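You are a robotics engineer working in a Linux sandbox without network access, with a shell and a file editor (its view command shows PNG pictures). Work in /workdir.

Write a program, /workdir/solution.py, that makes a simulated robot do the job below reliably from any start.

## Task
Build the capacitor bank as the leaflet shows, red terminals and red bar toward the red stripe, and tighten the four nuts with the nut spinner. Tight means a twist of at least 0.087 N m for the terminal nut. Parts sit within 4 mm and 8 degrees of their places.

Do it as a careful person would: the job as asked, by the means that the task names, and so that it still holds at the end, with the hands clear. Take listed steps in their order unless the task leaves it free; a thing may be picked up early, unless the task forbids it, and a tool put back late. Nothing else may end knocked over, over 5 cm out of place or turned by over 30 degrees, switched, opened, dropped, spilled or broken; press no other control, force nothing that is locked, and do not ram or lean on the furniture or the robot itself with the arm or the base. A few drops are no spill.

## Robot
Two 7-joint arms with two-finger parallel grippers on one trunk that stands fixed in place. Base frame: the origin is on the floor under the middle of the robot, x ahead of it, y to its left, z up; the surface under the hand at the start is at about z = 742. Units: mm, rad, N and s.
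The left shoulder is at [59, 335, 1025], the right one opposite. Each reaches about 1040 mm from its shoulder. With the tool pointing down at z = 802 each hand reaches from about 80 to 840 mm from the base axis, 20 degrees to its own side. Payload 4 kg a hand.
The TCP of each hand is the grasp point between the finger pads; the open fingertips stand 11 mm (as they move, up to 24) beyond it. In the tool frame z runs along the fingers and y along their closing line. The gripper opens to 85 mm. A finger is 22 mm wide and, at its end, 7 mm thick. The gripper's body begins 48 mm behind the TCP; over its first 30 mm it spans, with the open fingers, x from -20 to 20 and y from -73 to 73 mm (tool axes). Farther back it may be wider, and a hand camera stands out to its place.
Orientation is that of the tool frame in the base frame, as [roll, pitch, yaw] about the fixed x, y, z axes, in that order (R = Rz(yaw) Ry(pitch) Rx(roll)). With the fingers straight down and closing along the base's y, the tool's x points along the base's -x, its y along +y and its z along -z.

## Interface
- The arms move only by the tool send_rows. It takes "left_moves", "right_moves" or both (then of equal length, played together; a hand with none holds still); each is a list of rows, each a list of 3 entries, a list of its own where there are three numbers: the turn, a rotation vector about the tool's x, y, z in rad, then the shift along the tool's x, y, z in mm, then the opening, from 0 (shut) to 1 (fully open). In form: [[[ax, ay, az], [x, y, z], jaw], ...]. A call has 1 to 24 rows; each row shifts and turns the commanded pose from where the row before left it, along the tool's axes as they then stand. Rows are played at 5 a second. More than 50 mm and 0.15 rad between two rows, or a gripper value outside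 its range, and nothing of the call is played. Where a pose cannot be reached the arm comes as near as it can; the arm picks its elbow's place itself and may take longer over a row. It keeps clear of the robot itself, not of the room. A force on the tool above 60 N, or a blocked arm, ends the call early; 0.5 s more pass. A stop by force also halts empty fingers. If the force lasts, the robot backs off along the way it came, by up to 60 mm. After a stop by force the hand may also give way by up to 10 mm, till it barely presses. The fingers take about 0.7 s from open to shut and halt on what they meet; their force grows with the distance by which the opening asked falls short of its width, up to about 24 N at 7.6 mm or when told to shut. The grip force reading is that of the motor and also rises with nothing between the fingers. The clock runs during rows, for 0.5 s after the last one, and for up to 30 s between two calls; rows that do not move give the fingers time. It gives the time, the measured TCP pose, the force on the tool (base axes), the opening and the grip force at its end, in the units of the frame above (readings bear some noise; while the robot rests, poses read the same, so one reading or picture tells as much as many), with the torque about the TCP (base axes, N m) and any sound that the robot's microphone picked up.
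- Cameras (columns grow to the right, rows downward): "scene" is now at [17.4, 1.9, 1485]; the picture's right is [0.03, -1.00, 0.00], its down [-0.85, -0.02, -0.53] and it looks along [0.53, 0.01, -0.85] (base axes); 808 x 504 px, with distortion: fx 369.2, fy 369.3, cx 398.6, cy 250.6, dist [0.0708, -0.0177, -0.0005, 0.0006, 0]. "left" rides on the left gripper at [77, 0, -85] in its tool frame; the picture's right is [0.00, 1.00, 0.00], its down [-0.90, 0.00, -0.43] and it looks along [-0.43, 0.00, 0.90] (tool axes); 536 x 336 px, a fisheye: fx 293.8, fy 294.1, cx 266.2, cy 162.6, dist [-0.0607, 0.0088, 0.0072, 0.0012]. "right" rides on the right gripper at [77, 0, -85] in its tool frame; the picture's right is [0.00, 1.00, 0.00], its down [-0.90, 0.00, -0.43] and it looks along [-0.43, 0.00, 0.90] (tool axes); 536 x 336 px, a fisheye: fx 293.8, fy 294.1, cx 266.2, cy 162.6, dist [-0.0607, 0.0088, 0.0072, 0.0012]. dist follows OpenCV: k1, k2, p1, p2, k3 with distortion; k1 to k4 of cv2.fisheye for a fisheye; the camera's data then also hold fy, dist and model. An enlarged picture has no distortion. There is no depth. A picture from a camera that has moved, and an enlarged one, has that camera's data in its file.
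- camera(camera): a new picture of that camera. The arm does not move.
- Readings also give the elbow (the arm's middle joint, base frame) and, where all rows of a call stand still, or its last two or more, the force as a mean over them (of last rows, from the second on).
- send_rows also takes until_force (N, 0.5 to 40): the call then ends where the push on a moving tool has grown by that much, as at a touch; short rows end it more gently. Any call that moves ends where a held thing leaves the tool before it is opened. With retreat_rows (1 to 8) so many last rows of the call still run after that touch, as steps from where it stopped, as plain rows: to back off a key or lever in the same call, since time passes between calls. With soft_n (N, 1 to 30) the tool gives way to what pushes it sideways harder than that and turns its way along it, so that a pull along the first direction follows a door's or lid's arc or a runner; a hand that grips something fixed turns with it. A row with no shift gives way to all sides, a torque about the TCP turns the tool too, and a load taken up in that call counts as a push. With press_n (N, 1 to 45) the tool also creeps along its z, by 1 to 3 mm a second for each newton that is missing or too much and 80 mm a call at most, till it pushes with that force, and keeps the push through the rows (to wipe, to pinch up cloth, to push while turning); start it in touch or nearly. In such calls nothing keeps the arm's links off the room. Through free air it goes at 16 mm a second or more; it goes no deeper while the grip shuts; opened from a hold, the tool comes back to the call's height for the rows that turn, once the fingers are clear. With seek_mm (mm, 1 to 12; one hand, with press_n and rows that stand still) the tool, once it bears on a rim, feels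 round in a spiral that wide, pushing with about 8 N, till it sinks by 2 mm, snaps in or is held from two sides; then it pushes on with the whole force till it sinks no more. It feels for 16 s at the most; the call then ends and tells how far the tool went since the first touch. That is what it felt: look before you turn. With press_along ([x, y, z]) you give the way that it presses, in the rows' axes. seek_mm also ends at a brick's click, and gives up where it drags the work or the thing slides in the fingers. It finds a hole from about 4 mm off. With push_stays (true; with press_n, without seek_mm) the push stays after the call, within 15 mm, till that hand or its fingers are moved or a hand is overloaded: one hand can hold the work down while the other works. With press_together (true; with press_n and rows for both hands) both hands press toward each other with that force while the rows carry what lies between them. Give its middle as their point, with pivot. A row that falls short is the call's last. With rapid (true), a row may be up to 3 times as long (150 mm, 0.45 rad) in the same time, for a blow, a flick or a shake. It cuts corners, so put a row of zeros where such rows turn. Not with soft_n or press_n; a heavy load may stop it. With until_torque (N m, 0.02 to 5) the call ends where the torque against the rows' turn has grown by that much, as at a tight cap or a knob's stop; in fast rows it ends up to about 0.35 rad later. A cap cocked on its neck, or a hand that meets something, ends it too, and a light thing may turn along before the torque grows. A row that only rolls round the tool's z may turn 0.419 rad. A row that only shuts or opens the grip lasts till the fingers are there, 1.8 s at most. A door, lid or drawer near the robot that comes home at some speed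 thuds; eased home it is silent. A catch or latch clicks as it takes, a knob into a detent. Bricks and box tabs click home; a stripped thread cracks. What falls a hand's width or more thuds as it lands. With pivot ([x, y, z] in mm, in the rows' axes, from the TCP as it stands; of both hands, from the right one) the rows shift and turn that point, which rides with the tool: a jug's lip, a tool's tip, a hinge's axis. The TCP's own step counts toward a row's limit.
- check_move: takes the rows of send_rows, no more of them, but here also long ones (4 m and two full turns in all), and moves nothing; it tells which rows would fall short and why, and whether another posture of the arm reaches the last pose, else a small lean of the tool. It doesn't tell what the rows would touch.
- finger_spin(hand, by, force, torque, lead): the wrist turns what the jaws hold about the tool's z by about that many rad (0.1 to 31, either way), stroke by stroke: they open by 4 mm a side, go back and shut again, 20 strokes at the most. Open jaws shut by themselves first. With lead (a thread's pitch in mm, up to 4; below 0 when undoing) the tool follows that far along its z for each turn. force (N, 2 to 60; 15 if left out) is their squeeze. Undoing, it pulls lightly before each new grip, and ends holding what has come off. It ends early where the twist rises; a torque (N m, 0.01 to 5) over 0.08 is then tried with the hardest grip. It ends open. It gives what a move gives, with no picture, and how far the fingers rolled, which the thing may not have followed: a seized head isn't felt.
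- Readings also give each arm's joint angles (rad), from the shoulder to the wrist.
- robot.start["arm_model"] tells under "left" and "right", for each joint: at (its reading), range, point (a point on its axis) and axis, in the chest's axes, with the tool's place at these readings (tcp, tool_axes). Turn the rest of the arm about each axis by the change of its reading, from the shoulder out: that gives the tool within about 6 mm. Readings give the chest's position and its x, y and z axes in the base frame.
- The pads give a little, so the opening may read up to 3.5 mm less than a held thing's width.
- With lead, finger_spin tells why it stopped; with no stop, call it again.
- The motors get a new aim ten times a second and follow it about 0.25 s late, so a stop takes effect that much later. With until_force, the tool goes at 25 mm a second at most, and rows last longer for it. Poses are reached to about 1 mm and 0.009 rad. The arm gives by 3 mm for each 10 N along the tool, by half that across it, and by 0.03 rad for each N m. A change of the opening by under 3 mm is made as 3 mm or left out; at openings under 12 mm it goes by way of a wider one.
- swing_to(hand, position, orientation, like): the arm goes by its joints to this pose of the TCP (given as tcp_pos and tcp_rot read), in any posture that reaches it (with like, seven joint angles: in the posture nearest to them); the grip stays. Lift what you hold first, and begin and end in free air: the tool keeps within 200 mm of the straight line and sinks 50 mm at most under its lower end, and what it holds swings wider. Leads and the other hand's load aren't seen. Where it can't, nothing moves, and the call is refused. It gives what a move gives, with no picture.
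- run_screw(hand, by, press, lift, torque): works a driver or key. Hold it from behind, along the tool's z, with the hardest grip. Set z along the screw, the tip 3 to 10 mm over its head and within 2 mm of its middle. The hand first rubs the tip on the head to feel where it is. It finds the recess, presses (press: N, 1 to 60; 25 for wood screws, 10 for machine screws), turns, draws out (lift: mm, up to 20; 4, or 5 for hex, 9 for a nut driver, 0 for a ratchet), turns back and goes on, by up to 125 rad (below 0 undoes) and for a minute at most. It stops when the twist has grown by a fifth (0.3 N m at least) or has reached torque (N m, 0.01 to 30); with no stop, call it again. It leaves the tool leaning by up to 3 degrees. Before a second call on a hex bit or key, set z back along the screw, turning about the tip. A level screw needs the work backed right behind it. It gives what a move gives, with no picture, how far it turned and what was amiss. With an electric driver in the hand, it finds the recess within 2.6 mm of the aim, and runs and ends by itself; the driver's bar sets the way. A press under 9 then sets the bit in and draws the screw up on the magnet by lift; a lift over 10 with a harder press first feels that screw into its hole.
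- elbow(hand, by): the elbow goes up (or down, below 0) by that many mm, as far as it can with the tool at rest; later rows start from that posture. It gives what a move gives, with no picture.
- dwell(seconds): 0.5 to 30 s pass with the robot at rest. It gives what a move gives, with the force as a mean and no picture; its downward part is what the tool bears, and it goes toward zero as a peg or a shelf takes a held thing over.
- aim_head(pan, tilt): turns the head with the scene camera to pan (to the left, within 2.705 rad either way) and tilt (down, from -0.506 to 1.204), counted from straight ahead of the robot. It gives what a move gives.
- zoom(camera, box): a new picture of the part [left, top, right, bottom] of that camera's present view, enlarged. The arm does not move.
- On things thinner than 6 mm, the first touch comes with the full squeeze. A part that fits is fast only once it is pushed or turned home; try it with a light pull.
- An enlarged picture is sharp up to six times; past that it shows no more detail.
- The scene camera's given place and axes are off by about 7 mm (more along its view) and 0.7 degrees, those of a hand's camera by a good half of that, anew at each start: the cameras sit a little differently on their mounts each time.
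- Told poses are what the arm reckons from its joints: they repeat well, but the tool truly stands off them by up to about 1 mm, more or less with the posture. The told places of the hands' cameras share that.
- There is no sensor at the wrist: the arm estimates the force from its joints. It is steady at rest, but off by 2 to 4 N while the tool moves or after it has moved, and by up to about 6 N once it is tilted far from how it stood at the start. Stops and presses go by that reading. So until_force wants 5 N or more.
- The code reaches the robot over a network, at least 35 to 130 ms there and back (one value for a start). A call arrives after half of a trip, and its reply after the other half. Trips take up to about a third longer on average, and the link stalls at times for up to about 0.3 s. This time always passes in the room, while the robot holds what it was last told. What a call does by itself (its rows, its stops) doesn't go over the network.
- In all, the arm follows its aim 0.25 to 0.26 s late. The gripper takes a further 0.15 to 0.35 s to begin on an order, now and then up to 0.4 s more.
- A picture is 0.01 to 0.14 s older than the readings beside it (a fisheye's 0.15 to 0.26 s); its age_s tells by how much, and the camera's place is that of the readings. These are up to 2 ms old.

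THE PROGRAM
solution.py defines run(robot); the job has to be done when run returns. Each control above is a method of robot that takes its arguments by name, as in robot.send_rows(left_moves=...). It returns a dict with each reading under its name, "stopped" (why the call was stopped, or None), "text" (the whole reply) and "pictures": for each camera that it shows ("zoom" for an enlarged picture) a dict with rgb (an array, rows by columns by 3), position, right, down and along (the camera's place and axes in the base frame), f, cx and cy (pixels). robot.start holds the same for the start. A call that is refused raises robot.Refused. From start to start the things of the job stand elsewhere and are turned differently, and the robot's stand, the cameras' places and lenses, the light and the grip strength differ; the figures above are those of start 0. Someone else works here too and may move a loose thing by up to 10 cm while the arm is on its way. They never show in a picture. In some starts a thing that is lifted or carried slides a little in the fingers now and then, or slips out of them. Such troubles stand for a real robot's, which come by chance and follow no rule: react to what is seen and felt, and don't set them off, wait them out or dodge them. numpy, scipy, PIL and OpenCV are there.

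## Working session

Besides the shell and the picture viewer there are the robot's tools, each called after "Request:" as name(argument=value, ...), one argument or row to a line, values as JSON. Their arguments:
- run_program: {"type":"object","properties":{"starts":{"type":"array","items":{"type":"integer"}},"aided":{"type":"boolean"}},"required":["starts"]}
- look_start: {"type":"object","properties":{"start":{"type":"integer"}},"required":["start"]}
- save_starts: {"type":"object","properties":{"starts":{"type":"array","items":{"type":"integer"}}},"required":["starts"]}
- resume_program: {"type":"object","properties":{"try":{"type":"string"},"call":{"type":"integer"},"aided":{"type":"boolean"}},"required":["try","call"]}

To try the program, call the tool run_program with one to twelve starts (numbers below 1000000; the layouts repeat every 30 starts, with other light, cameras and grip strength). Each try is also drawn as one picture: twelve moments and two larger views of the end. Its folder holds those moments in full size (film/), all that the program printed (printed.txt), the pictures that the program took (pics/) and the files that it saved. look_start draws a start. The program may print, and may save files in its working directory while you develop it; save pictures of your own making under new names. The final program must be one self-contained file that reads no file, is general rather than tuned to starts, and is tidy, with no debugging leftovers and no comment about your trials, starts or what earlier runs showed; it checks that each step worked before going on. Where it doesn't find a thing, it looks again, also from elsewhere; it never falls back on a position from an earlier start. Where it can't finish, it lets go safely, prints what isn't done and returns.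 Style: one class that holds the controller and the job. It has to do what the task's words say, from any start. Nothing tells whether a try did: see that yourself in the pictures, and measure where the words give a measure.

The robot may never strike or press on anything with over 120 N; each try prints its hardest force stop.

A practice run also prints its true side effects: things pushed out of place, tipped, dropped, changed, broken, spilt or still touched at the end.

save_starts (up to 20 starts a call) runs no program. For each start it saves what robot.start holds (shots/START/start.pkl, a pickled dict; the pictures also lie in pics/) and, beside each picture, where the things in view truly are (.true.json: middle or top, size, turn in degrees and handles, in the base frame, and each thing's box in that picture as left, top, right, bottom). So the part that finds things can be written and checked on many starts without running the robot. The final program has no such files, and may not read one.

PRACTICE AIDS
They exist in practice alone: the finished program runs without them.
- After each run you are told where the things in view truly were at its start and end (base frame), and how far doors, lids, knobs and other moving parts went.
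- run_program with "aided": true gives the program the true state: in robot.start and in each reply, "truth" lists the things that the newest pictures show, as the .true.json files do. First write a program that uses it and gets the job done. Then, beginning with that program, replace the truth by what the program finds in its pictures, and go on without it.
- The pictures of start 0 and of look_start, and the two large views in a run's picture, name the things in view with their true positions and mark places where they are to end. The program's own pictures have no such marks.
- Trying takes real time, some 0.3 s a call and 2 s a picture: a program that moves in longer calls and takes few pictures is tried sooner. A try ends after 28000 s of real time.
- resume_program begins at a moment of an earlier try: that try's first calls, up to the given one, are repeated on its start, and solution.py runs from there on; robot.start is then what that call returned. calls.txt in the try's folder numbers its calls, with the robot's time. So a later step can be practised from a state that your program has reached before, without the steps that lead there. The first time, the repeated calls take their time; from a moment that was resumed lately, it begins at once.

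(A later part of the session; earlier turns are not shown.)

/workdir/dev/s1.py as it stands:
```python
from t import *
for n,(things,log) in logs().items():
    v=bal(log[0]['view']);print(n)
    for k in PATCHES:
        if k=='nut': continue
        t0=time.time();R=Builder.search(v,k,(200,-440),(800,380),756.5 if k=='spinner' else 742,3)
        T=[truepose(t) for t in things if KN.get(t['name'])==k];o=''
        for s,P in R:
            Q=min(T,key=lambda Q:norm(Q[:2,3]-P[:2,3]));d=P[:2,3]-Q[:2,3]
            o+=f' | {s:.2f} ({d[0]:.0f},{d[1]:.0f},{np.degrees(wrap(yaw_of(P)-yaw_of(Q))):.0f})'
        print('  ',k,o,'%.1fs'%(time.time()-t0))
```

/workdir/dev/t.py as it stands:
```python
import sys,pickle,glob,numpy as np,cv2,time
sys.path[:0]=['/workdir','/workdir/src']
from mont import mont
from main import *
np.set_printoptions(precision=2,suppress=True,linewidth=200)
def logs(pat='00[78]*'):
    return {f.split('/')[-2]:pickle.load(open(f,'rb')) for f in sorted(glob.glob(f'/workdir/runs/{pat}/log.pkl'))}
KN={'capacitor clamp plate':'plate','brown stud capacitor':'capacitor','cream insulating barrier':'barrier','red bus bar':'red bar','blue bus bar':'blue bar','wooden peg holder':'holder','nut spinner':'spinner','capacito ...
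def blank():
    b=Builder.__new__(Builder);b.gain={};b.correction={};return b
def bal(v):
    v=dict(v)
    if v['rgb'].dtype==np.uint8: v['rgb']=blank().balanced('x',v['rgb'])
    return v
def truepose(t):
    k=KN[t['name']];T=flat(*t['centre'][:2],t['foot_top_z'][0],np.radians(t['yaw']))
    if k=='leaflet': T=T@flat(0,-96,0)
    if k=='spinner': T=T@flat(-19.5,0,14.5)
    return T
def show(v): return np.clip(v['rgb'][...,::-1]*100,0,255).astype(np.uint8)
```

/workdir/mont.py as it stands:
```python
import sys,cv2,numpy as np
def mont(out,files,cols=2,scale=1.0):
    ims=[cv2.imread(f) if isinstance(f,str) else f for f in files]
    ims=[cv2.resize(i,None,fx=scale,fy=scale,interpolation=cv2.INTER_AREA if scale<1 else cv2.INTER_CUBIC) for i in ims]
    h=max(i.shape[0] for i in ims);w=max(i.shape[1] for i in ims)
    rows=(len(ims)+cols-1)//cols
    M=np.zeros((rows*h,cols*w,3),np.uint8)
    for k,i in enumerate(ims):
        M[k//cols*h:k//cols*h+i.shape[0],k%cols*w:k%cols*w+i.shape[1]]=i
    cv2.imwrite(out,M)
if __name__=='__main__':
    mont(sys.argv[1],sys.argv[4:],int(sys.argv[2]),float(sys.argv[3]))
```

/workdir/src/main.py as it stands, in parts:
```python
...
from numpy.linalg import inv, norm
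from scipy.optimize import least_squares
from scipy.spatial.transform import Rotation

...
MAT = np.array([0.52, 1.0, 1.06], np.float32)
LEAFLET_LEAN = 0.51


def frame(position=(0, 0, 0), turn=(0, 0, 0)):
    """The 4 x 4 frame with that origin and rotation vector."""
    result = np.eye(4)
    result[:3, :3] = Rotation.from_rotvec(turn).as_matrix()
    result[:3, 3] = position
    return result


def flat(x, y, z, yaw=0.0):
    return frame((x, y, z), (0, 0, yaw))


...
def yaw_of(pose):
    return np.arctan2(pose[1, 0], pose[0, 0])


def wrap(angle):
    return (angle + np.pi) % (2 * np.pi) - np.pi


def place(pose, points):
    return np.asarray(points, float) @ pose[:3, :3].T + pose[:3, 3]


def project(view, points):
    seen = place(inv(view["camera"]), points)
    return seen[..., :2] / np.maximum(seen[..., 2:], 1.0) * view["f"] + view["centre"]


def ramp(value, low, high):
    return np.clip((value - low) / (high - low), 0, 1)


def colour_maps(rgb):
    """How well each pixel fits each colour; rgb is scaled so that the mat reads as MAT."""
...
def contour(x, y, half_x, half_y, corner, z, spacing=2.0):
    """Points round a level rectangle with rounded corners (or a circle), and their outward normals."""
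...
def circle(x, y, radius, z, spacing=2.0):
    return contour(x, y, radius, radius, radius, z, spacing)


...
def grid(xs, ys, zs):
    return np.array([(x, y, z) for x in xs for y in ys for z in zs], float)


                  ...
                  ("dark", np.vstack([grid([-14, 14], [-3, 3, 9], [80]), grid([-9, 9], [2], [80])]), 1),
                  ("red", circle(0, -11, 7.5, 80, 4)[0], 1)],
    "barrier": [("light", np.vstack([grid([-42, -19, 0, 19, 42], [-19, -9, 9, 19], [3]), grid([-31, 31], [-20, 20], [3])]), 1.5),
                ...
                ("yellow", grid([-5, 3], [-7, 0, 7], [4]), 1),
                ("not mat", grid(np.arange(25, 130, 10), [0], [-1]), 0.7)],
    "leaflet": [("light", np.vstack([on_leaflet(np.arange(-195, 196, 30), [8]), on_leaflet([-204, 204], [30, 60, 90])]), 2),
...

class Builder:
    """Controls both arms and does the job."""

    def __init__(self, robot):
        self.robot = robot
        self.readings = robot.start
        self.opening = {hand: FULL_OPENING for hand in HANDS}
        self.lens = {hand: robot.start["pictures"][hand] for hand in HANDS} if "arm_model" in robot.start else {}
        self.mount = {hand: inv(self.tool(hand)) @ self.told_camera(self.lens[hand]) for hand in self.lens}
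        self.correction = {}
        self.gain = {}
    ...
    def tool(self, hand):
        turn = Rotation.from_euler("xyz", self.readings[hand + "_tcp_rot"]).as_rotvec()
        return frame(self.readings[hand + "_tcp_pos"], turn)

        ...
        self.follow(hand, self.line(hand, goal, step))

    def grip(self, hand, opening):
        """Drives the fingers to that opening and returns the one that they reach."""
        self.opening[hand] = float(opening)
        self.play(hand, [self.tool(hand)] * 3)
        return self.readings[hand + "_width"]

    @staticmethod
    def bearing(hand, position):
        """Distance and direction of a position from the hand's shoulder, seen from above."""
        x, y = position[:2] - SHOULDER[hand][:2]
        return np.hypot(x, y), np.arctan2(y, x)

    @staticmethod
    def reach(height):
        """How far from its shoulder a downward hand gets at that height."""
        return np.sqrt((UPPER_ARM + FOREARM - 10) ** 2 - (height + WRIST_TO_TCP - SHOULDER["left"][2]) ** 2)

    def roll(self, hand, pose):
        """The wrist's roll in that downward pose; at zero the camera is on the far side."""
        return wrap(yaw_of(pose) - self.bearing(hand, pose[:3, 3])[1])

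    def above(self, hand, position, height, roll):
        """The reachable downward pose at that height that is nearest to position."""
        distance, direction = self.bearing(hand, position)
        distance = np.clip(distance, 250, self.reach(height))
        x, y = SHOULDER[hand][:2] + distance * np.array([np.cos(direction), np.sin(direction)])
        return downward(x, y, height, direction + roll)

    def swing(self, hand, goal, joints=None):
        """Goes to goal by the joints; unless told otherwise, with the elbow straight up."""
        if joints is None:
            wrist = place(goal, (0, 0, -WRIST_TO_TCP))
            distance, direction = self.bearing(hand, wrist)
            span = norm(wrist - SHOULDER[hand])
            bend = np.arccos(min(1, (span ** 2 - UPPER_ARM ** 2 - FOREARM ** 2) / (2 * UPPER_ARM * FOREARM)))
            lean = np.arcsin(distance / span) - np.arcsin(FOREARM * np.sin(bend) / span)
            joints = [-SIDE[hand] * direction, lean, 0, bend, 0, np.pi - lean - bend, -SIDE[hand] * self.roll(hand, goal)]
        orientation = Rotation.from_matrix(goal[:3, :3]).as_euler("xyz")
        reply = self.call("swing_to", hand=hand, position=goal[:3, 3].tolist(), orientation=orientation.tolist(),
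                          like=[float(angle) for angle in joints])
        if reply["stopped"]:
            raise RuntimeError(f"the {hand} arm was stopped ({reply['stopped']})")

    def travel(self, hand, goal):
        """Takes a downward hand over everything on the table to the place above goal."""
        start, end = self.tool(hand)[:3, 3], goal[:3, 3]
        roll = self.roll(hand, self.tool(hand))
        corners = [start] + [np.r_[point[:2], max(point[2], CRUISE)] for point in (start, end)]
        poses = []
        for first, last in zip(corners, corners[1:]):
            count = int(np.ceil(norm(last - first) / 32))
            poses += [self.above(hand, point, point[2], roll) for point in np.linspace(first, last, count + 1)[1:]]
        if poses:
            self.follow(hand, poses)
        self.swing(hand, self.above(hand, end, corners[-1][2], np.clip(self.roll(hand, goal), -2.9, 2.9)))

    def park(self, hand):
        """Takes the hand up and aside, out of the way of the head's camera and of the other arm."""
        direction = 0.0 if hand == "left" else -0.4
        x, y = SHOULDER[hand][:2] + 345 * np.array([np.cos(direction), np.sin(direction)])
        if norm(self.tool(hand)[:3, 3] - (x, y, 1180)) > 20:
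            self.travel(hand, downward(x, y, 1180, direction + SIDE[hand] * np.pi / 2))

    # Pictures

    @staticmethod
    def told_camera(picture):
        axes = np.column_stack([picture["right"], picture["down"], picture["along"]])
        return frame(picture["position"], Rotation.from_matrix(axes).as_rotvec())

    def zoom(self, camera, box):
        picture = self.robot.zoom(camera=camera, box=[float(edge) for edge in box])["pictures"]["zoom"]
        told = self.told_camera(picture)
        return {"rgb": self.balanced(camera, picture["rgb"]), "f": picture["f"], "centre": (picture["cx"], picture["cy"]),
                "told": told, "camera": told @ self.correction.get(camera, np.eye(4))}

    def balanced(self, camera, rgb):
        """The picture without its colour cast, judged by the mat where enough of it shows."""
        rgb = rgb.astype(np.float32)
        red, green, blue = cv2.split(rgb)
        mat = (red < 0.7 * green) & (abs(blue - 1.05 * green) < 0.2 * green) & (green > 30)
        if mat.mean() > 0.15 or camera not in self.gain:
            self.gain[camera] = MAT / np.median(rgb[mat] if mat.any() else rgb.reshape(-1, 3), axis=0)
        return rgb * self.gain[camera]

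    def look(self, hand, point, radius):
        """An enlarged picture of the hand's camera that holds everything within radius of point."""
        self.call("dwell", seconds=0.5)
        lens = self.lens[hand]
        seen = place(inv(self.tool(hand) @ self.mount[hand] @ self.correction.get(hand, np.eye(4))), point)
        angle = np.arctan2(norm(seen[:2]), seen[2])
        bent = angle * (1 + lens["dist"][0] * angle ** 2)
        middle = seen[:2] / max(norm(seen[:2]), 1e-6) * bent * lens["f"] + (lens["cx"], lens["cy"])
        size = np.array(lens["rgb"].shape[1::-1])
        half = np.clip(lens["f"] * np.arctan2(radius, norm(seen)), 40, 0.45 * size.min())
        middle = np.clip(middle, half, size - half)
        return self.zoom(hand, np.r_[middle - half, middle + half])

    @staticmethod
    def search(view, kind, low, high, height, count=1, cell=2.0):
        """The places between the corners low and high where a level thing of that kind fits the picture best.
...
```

```bash
cd /workdir; python3 - <<'E'
s=open('src/main.py').read()
s=s.replace('''                  ("red", circle(0, -11, 7.5, 80, 4)[0], 1)],''','''                  ("red", circle(0, -11, 7.8, 80, 4)[0], 0.7),
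                  ("not mat", grid([0], [0], [35, 45, 55]), 0.5),
                  ("mat", circle(0, 0, 33, 45, 12)[0], 0.7)],''')
s=s.replace('''                ("not mat", grid(np.arange(25, 130, 10), [0], [-1]), 0.7)],''','''                ("not mat", grid(np.arange(25, 130, 10), [0], [-1]), 1),
                ("mat", grid(np.arange(25, 100, 12), [-8, 8], [-1]), 1)],''')
helpers='''
BAR_SOLIDS = [(0, 0, 41, 7, 0, 2.7, 2), (0, -5.7, 9, 1.25, 0, 27, 0)]

# The room that each kind of thing takes up: (x, y, half length, half width, bottom, top, corner radius).
SOLIDS = {
    "plate": [(0, 0, 75, 42, 0, 4, 0)] + [(x, 0, 30, 30, 0, 29, 30) for x in RINGS],
    "capacitor": [(0, 0, 24.5, 24.5, 0, 80, 24.5)] + [(0, y, 5.9, 5.9, 80, COLLAR_TOP, 5.9) for y in ROWS]
                 + [(0, y, 3, 3, COLLAR_TOP, STUD_TOP, 3) for y in ROWS],
    "barrier": [(0, 0, 46, 23, 0, 2.5, 3), (0, 0, 45, 1.25, 0, 10, 0), (0, 0, 15, 1.25, 0, 22, 0)],
    "red bar": BAR_SOLIDS,
    "blue bar": BAR_SOLIDS,
    "holder": [(0, 0, 80, 18, 0, 8, 0)] + [(x, 0, 4, 4, 8, PEG_TOP, 4) for x in PEGS],
    "nut": [(0, 0, 5.4, 5.4, 0, NUT_HEIGHT, 5.4)],
    "spinner": [(-42.5, 0, 52.5, 17, -15, 15, 10), (72, 0, 62, 7, -7, 7, 0)],
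    "leaflet": [(0, 97 + LEAFLET_LEAN * z / 2, 210, 97 - LEAFLET_LEAN * z / 2, z, z + 22, 0) for z in range(0, 264, 22)],
}


def fingertip(opening):
    """How far the fingertips stand beyond the TCP."""
    return np.sqrt(57 ** 2 - (opening / 2 - 6.3) ** 2) - 33


def gripper_solids(opening):
    inner, tip = opening / 2, fingertip(opening)
    solids = [(0, 0, 20, 73, -78, -48, 0), (0, 0, 45, 45, -200, -78, 45), (55, 0, 15, 45, -150, -120, 0),
              (84, 0, 18, 22, -120, -78, 0), (0, 0, 20, min(73, inner + 50), -50, tip - 52, 0)]
    for side in (-1, 1):
        solids += [(0, side * (inner + 3.5), 11, 3.5, tip - 37.5, tip, 0),
                   (0, side * (inner + 9.5), 8, 3, tip - 37.5, tip - 6, 0),
                   (0, side * (inner + 15), 14, 15, tip - 52, tip - 37.5, 0)]
    return solids


def clearance(points, pose, solids):
    """How far each point is from the solids of a thing in that pose; below zero inside them."""
    local = place(inv(pose), points)
    nearest = np.full(local.shape[:-1], np.inf)
    for x, y, half_x, half_y, bottom, top, corner in solids:
        beyond = abs(local[..., :2] - (x, y)) - (half_x - corner, half_y - corner)
        aside = norm(np.maximum(beyond, 0), axis=-1) + np.minimum(beyond.max(axis=-1), 0) - corner
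        over = np.maximum(bottom - local[..., 2], local[..., 2] - top)
        distance = np.hypot(np.maximum(aside, 0), np.maximum(over, 0)) + np.minimum(np.maximum(aside, over), 0)
        nearest = np.minimum(nearest, distance)
    return nearest


def level_edge(outline, inside, outside="any", keep=slice(None)):
    """An edge to look for: its points, their tangents and outward normals, and the colours on its two sides."""
    points, normals = outline[0][keep], outline[1][keep]
    return points, np.cross((0, 0, 1), normals), normals, inside, outside


def facing(outline, eye):
    return np.sum((eye - outline[0]) * outline[1], axis=1) > 0


def far_edge(outline, eye, inside, outside="any"):
    return level_edge(outline, inside, outside, ~facing(outline, eye))


def slab_edge(outline, thickness, eye, inside, keep=slice(None)):
    """The border of a flat piece: the foot of the sides that face the eye, and the top of the others."""
    points = outline[0] + np.outer(~facing(outline, eye), (0, 0, thickness))
    return level_edge((points, outline[1]), inside, keep=keep)


def hole(outline):
    return outline[0], -outline[1]


def flanks(centres, axis, radius, eye, inside, outside="any"):
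    """The two side lines of a round rod as the eye sees them."""
    toward = np.cross(axis, np.cross(eye - centres, axis))
    distance = norm(toward, axis=1, keepdims=True)
    toward, cosine = toward / distance, np.minimum(np.reshape(radius, (-1, 1)) / distance, 1)
    normals = [cosine * toward + side * np.sqrt(1 - cosine ** 2) * np.cross(axis, toward) for side in (-1, 1)]
    points = np.vstack([centres + np.reshape(radius, (-1, 1)) * normal for normal in normals])
    return points, np.tile(axis, (len(points), 1)).astype(float), np.vstack(normals), inside, outside


def hexagon(z):
    turns = [flat(0, 0, z, side * np.pi / 3) for side in range(6)]
    points = np.vstack([place(turn, grid([5], np.linspace(-2, 2, 5), [0])) for turn in turns])
    return points, np.repeat([turn[:3, 0] for turn in turns], 5, axis=0)


def edges(kind, eye):
    """The edges by which a thing is measured, as seen from eye; all in the thing's own frame."""
    if kind == "plate":
        return [level_edge(contour(0, 0, 75, 42, 2, 3.7, 4), "not mat", "mat"),
                level_edge(contour(0, -36.5, 50, 3.4, 0, 4, 4), "reddish", "grey")]
    if kind == "capacitor":
        found = [far_edge(circle(0, 0, 24.8, 78, 3), eye, "reddish"),
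                 level_edge(hole(circle(0, 0, 19.6, 79.8, 3)), "reddish", "dark"),
                 level_edge(circle(0, ROWS[0], 9.1, 80.3, 1.5), "red")]
        return found + [far_edge(circle(0, y, 5.9, COLLAR_TOP - 0.5, 1.5), eye, "grey") for y in ROWS]
    if kind == "barrier":
        return [slab_edge(contour(0, 0, 46, 23, 3, 0, 3), 2.5, eye, "light")] + [
            slab_edge(hole(contour(x, y, 7.5, 6.3, 6.3, 0)), 2.5, eye, "light") for x in RINGS for y in ROWS]
    if kind in BARS:
        outline = contour(0, 0, 41, 7, 2, 0, 1.5)
        return [slab_edge(outline, 2.7, eye, "tan", abs(outline[0][:, 0]) > 22)] + [
            slab_edge(hole(contour(x, 0, 4.5, 3.5, 3.5, 0, 1.5)), 2.7, eye, "tan") for x in RINGS]
    if kind == "holder":
        return [slab_edge(contour(0, 0, 80, 18, 1, 0, 4), 7.5, eye, "tan")]
    if kind == "nut":
        return [level_edge(hexagon(NUT_HEIGHT), "grey")]
    raise ValueError(kind)
'''
s=s.replace('\n\nclass Builder:',helpers+'\n\nclass Builder:')
s=s.replace('LEAFLET_LEAN = 0.51\n','''LEAFLET_LEAN = 0.51

# The parts, in mm. A part's frame lies in the middle of its underside; the plate's stripe is toward its -y.
RINGS = (-31.0, 31.0)
ROWS = (-11.0, 11.0)
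PEGS = (-63.0, -21.0, 21.0, 63.0)
BARS = ("red bar", "blue bar")
PLATE_TOP, CAN_TOP, COLLAR_TOP, STUD_TOP = 4.0, 80.0, 85.3, 96.0
PEG_TOP, NUT_HEIGHT = 15.7, 4.8
''')
s+='''
    @staticmethod
    def find_edges(view, kind, pose, span, blockers):
        """Looks up to span mm to both sides of the thing's edges.

        Returns, for each edge point in plain view: the point, the pixel where the edge was found,
        the edge's normal in mm per pixel, and how clear the edge was (0 to 1).
        """
        eye = view["camera"][:3, 3]
        if "maps" not in view:
            view["maps"], view["smooth"] = colour_maps(view["rgb"]), cv2.GaussianBlur(view["rgb"], (0, 0), 0.8)
        results = []
        for points, tangents, normals, inside, outside in edges(kind, place(inv(pose), eye)):
            spots = place(pose, points)
            distance = norm(eye - spots, axis=1, keepdims=True)
            steps = np.r_[1.5:30:1.5, 30:90:3]
            rays = spots[:, None] + steps[:, None] * ((eye - spots) / distance)[:, None]
            pixels = project(view, spots)
            clear = ((pixels > 4) & (pixels < np.array(view["rgb"].shape[1::-1]) - 5)).all(axis=1)
            for other, solids in [(pose, SOLIDS[kind][1:])] + blockers:
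                clear &= (clearance(rays, other, solids) > np.minimum(0.12 * steps - 0.3, 1.2)).all(axis=1)
            if not clear.any():
                continue
            along = project(view, place(pose, points + 0.05 * tangents)) - pixels
            across = along[:, ::-1] * (1, -1) / norm(along, axis=1, keepdims=True)
            across *= np.sign(np.sum(across * (project(view, place(pose, points + 0.05 * normals)) - pixels), axis=1))[:, None]
            points, pixels, across, scale = points[clear], pixels[clear], across[clear], distance[clear] / view["f"]
            limit = int(np.ceil(2 * max(span / scale.mean(), 2)))
            offsets = np.arange(-limit - 6, limit + 7) / 2
            probes = (pixels[:, None] + offsets[:, None] * across[:, None]).astype(np.float32)
            colour, inner, outer = (cv2.remap(image, probes, None, cv2.INTER_CUBIC, borderMode=cv2.BORDER_REPLICATE)
                                    for image in (view["smooth"], view["maps"][inside], view["maps"][outside]))
            step = colour[:, 8:-4] - colour[:, 4:-8]
            step -= 0.5 * step.mean(axis=2, keepdims=True)
            strength = norm(step, axis=2)
            likely = (0.15 + inner[:, :-12].clip(0, 1)) * (1.15 - inner[:, 12:].clip(0, 1)) * (0.5 + outer[:, 12:].clip(0, 1))
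            peak = (strength >= np.roll(strength, 1, axis=1)) & (strength >= np.roll(strength, -1, axis=1))
            merit = peak * np.minimum(strength / 0.15, 1 + 0.3 * strength) * likely
            best = (merit * np.exp(-0.7 * np.linspace(-1, 1, 2 * limit + 1) ** 2))[:, 1:-1].argmax(axis=1) + 1
            each = np.arange(len(best))
            before, at, after = (strength[each, best + shift] for shift in (-1, 0, 1))
            offset = offsets[best + 6] + 0.25 * np.clip((before - after) / np.minimum(before - 2 * at + after, -1e-6), -2, 2)
            results.append((points, pixels + offset[:, None] * across, across * scale, ramp(merit[each, best], 0.04, 0.3)))
        if not results:
            return np.zeros((0, 3)), np.zeros((0, 2)), np.zeros((0, 2)), np.zeros(0)
        return tuple(np.concatenate(column) for column in zip(*results))

    def fit(self, views, kind, guess, spread, spans=(4, 2, 1, 0.7), blockers=(), camera_spread=(0,) * 6):
        """Fits a thing's edges to the pictures.

        spread tells how far off guess may be, along and about its own axes, and camera_spread the same
        for the camera's mount. Returns the pose, the share of its edges that agree, and the mount's change.
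        """
        spread = np.r_[spread, camera_spread]
        free = np.flatnonzero(spread)

        def moved(values):
            change = np.zeros(12)
            change[free] = values * spread[free]
            return guess @ frame(change[:3], change[3:6]), frame(change[6:9], change[9:])

        def misses(values):
            pose, mount = moved(values)
            return np.concatenate([
                np.sum((project(dict(view, camera=view["camera"] @ mount), place(pose, points)) - pixels) * normals, axis=1)
                for view, (points, pixels, normals, _) in zip(views, found)])

        values = np.zeros(len(free))
        for span in spans:
            pose, mount = moved(values)
            found = []
            for view in views:
                shifted = dict(view, camera=view["camera"] @ mount)
                found.append(self.find_edges(shifted, kind, pose, span, list(blockers) + view["gripper"]))
                view.update(maps=shifted["maps"], smooth=shifted["smooth"])
            clarity = np.concatenate([columns[3] for columns in found])
            if len(clarity) < 8:
                return guess, 0.0, np.eye(4)
            for tolerance in np.array([0.6, 0.4, 0.25, 0.25]) * span:
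                miss = misses(values)
                slopes = np.column_stack([(misses(values + 1e-4 * unit) - miss) / 1e-4 for unit in np.eye(len(free))])
                weights = clarity / (1 + (miss / tolerance) ** 2) ** 2 * 2000 * len(views) / len(miss)
                values -= np.linalg.solve(slopes.T * weights @ slopes + np.eye(len(free)), slopes.T * weights @ miss + values)
        pose, mount = moved(values)
        return pose, np.mean((clarity > 0.3) & (abs(misses(values)) < 0.45)), mount
'''
s=s.replace('from scipy.optimize import least_squares\n','')
s=s.replace('''        return self.zoom(hand, np.r_[middle - half, middle + half])''','''        view = self.zoom(hand, np.r_[middle - half, middle + half])
        view["gripper"] = [(self.tool(hand), gripper_solids(self.readings[hand + "_width"])[4:])]
        return view''')
open('src/main.py','w').write(s)
E
cat >> dev/t.py <<'E'
def rdtool(rd,h): return frame(rd[h+'_tcp_pos'],Rotation.from_euler('xyz',rd[h+'_tcp_rot']).as_rotvec())
def overlay(v,kind,pose,blockers=(),sc=2,crop=True):
    P,px,n,c=Builder.find_edges(v,kind,pose,0.7,list(blockers)+v.get('gripper',[]))
    im=cv2.resize(show(v),None,fx=sc,fy=sc,interpolation=cv2.INTER_CUBIC);u=project(v,place(pose,P))
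    m=abs(((u-px)*n).sum(1))
    for a,cc,mm in zip(u,c,m): cv2.circle(im,tuple(int(x) for x in np.round((a+.5)*sc-.5)),1+(sc>1),(0,255,0) if cc>.3 and mm<.45 else (255,0,255),-1)
    if crop and len(u):
        c=(u.min(0)+u.max(0))/2*sc;h=(u.max(0)-u.min(0)).max()*sc/2+25
        im=cv2.getRectSubPix(im,(int(2*h),int(2*h)),tuple(map(float,c)));im=cv2.resize(im,(400,400),interpolation=cv2.INTER_AREA)
    return im
E
cd dev; python3 s1.py | grep -E "capac|spinn"; cat > s2.py <<'E'
from t import *
ims=[]
for n,(things,log) in logs().items():
    for e in log:
        if not e['tag'].startswith('near'): continue
        v=bal(e['view']);k=KN[e['tag'][5:]];h=v['name'];v['gripper']=[(rdtool(e['rd'],h),gripper_solids(85)[4:])]
        c=np.array(e['rd'][h+'_tcp_pos'][:2])
        Q=min([truepose(t) for t in things if KN.get(t['name'])==k],key=lambda Q:norm(Q[:2,3]-c))
        (s,P),(s2,_)=Builder.search(v,k,Q[:2,3]-60,Q[:2,3]+60,742,2)
        t0=time.time();F,q,_=blank().fit([v],k,P,(5,5,6,0,0,.1),(5,3,2,1,.7))
        print(n[-2:],k,'search %.2f %.2f'%(s,s2),'dyaw %.0f'%np.degrees(wrap(yaw_of(P)-yaw_of(Q))),'fit q %.2f'%q,F[:3,3]-Q[:3,3],'%.1f'%np.degrees(wrap(yaw_of(F)-yaw_of(Q))),'%.1fs'%(time.time()-t0))
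        ims.append(overlay(v,k,F))
mont('/tmp/a.png',ims[:12],4,1);mont('/tmp/b.png',ims[12:24],4,1)
E
python3 s2.py
```

```text
   capacitor  | 0.69 (-2,15,-8) | 0.57 (-6,10,-16) | 0.54 (-50,137,-32) 0.3s
   spinner  | 0.99 (-3,17,-2) | 0.81 (-89,11,174) | 0.34 (-23,57,34) 0.3s
   capacitor  | 0.81 (-4,-7,-5) | 0.78 (-7,-10,5) | 0.54 (68,-51,71) 0.3s
   spinner  | 1.02 (2,-8,0) | 0.64 (-86,-10,176) | 0.36 (-170,18,156) 0.3s
   capacitor  | 0.74 (7,-1,-4) | 0.73 (4,-1,0) | 0.55 (-29,3,-172) 0.3s
   spinner  | 1.01 (5,-1,-1) | 0.79 (-81,-11,179) | 0.35 (-71,-47,-153) 0.3s
   capacitor  | 0.68 (2,5,8) | 0.65 (2,4,12) | 0.54 (-64,-201,96) 0.3s
   spinner  | 1.01 (4,4,-1) | 0.75 (-86,-12,175) | 0.33 (-24,44,35) 0.3s
   capacitor  | 0.80 (2,6,9) | 0.73 (0,7,3) | 0.54 (66,-42,165) 0.4s
   spinner  | 0.97 (8,7,2) | 0.88 (-82,3,178) | 0.29 (-24,63,46) 0.3s
30 capacitor search 0.84 0.25 dyaw 0 fit q 0.97 [4.09 0.05 2.08] 0.2 0.1s
30 capacitor search 0.87 0.42 dyaw 12 fit q 0.97 [ 1.83 -5.    2.42] -0.1 0.1s
30 blue bar search 1.02 0.31 dyaw 178 fit q 0.98 [ 3.13 -4.87  1.22] -179.5 0.0s
30 holder search 1.02 0.84 dyaw -2 fit q 1.00 [ 4.77 -2.25  0.89] 0.2 0.0s
30 barrier search 1.02 0.67 dyaw 0 fit q 0.97 [-1.38  0.17 -2.04] 0.3 0.1s
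30 red bar search 1.00 0.28 dyaw 179 fit q 0.95 [-1.13 -1.11 -2.49] -179.5 0.0s
33 capacitor search 0.84 0.42 dyaw -5 fit q 0.96 [2.98 8.17 3.35] 1.0 0.1s
33 capacitor search 0.87 0.30 dyaw 5 fit q 0.96 [-7.86  4.98  3.02] 0.0 0.1s
33 blue bar search 1.00 0.30 dyaw 1 fit q 0.98 [-5.58  6.83  2.46] -0.3 0.1s
33 holder search 1.00 0.84 dyaw -1 fit q 1.00 [ 6.7  -7.35  2.22] 0.1 0.0s
33 barrier search 1.02 0.65 dyaw -180 fit q 0.98 [-0.25  2.18  0.32] -179.6 0.1s
33 red bar search 0.94 0.34 dyaw 3 fit q 0.98 [-1.46 -2.09 -1.35] 0.6 0.0s
35 capacitor search 0.77 0.32 dyaw -4 fit q 0.91 [-1.29  1.7  -1.31] 0.4 0.1s
35 red bar search 1.02 0.34 dyaw 180 fit q 0.95 [ 2.64  0.69 -2.14] -179.7 0.0s
35 capacitor search 0.83 0.40 dyaw 0 fit q 0.95 [-2.22 -2.4  -3.03] 0.8 0.1s
35 barrier search 1.02 0.65 dyaw -2 fit q 0.99 [ 1.86  2.72 -3.16] -0.2 0.1s
35 blue bar search 0.98 0.31 dyaw 180 fit q 0.98 [-3.33 -0.46 -3.19] -179.7 0.0s
35 holder search 1.02 0.84 dyaw -2 fit q 1.00 [-3.86 -0.61 -3.38] 0.0 0.0s
41 capacitor search 0.78 0.29 dyaw 4 fit q 0.97 [-0.16  3.04 -7.67] 0.3 0.1s
41 blue bar search 0.93 0.29 dyaw 0 fit q 0.95 [ 2.69  0.37 -8.4 ] 0.7 0.0s
41 capacitor search 0.83 0.43 dyaw -4 fit q 0.92 [ 2.32 -2.26 -1.28] 0.0 0.1s
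41 barrier search 1.02 0.63 dyaw -3 fit q 0.98 [-1.03  2.39 -0.72] -0.2 0.1s
41 red bar search 0.94 0.32 dyaw 1 fit q 0.95 [-0.44 -3.6  -1.42] 0.6 0.0s
41 holder search 1.02 0.86 dyaw -2 fit q 0.98 [-3.5  -1.38 -2.01] 0.0 0.0s
42 capacitor search 0.82 0.32 dyaw -3 fit q 0.93 [-0.69  2.3   4.78] -0.3 0.1s
42 capacitor search 0.84 0.34 dyaw 11 fit q 0.95 [0.05 1.47 4.38] -1.0 0.1s
42 blue bar search 0.92 0.35 dyaw 0 fit q 0.68 [0.21 1.7  4.31] -0.9 0.0s
42 barrier search 1.01 0.66 dyaw -3 fit q 0.97 [4.2  1.44 3.8 ] -0.1 0.1s
42 red bar search 1.02 0.33 dyaw 2 fit q 0.98 [-3.48 -1.98  2.45] 0.1 0.0s
42 holder search 1.02 0.86 dyaw 0 fit q 1.00 [-0.76 -4.08  3.07] -0.2 0.0s
```

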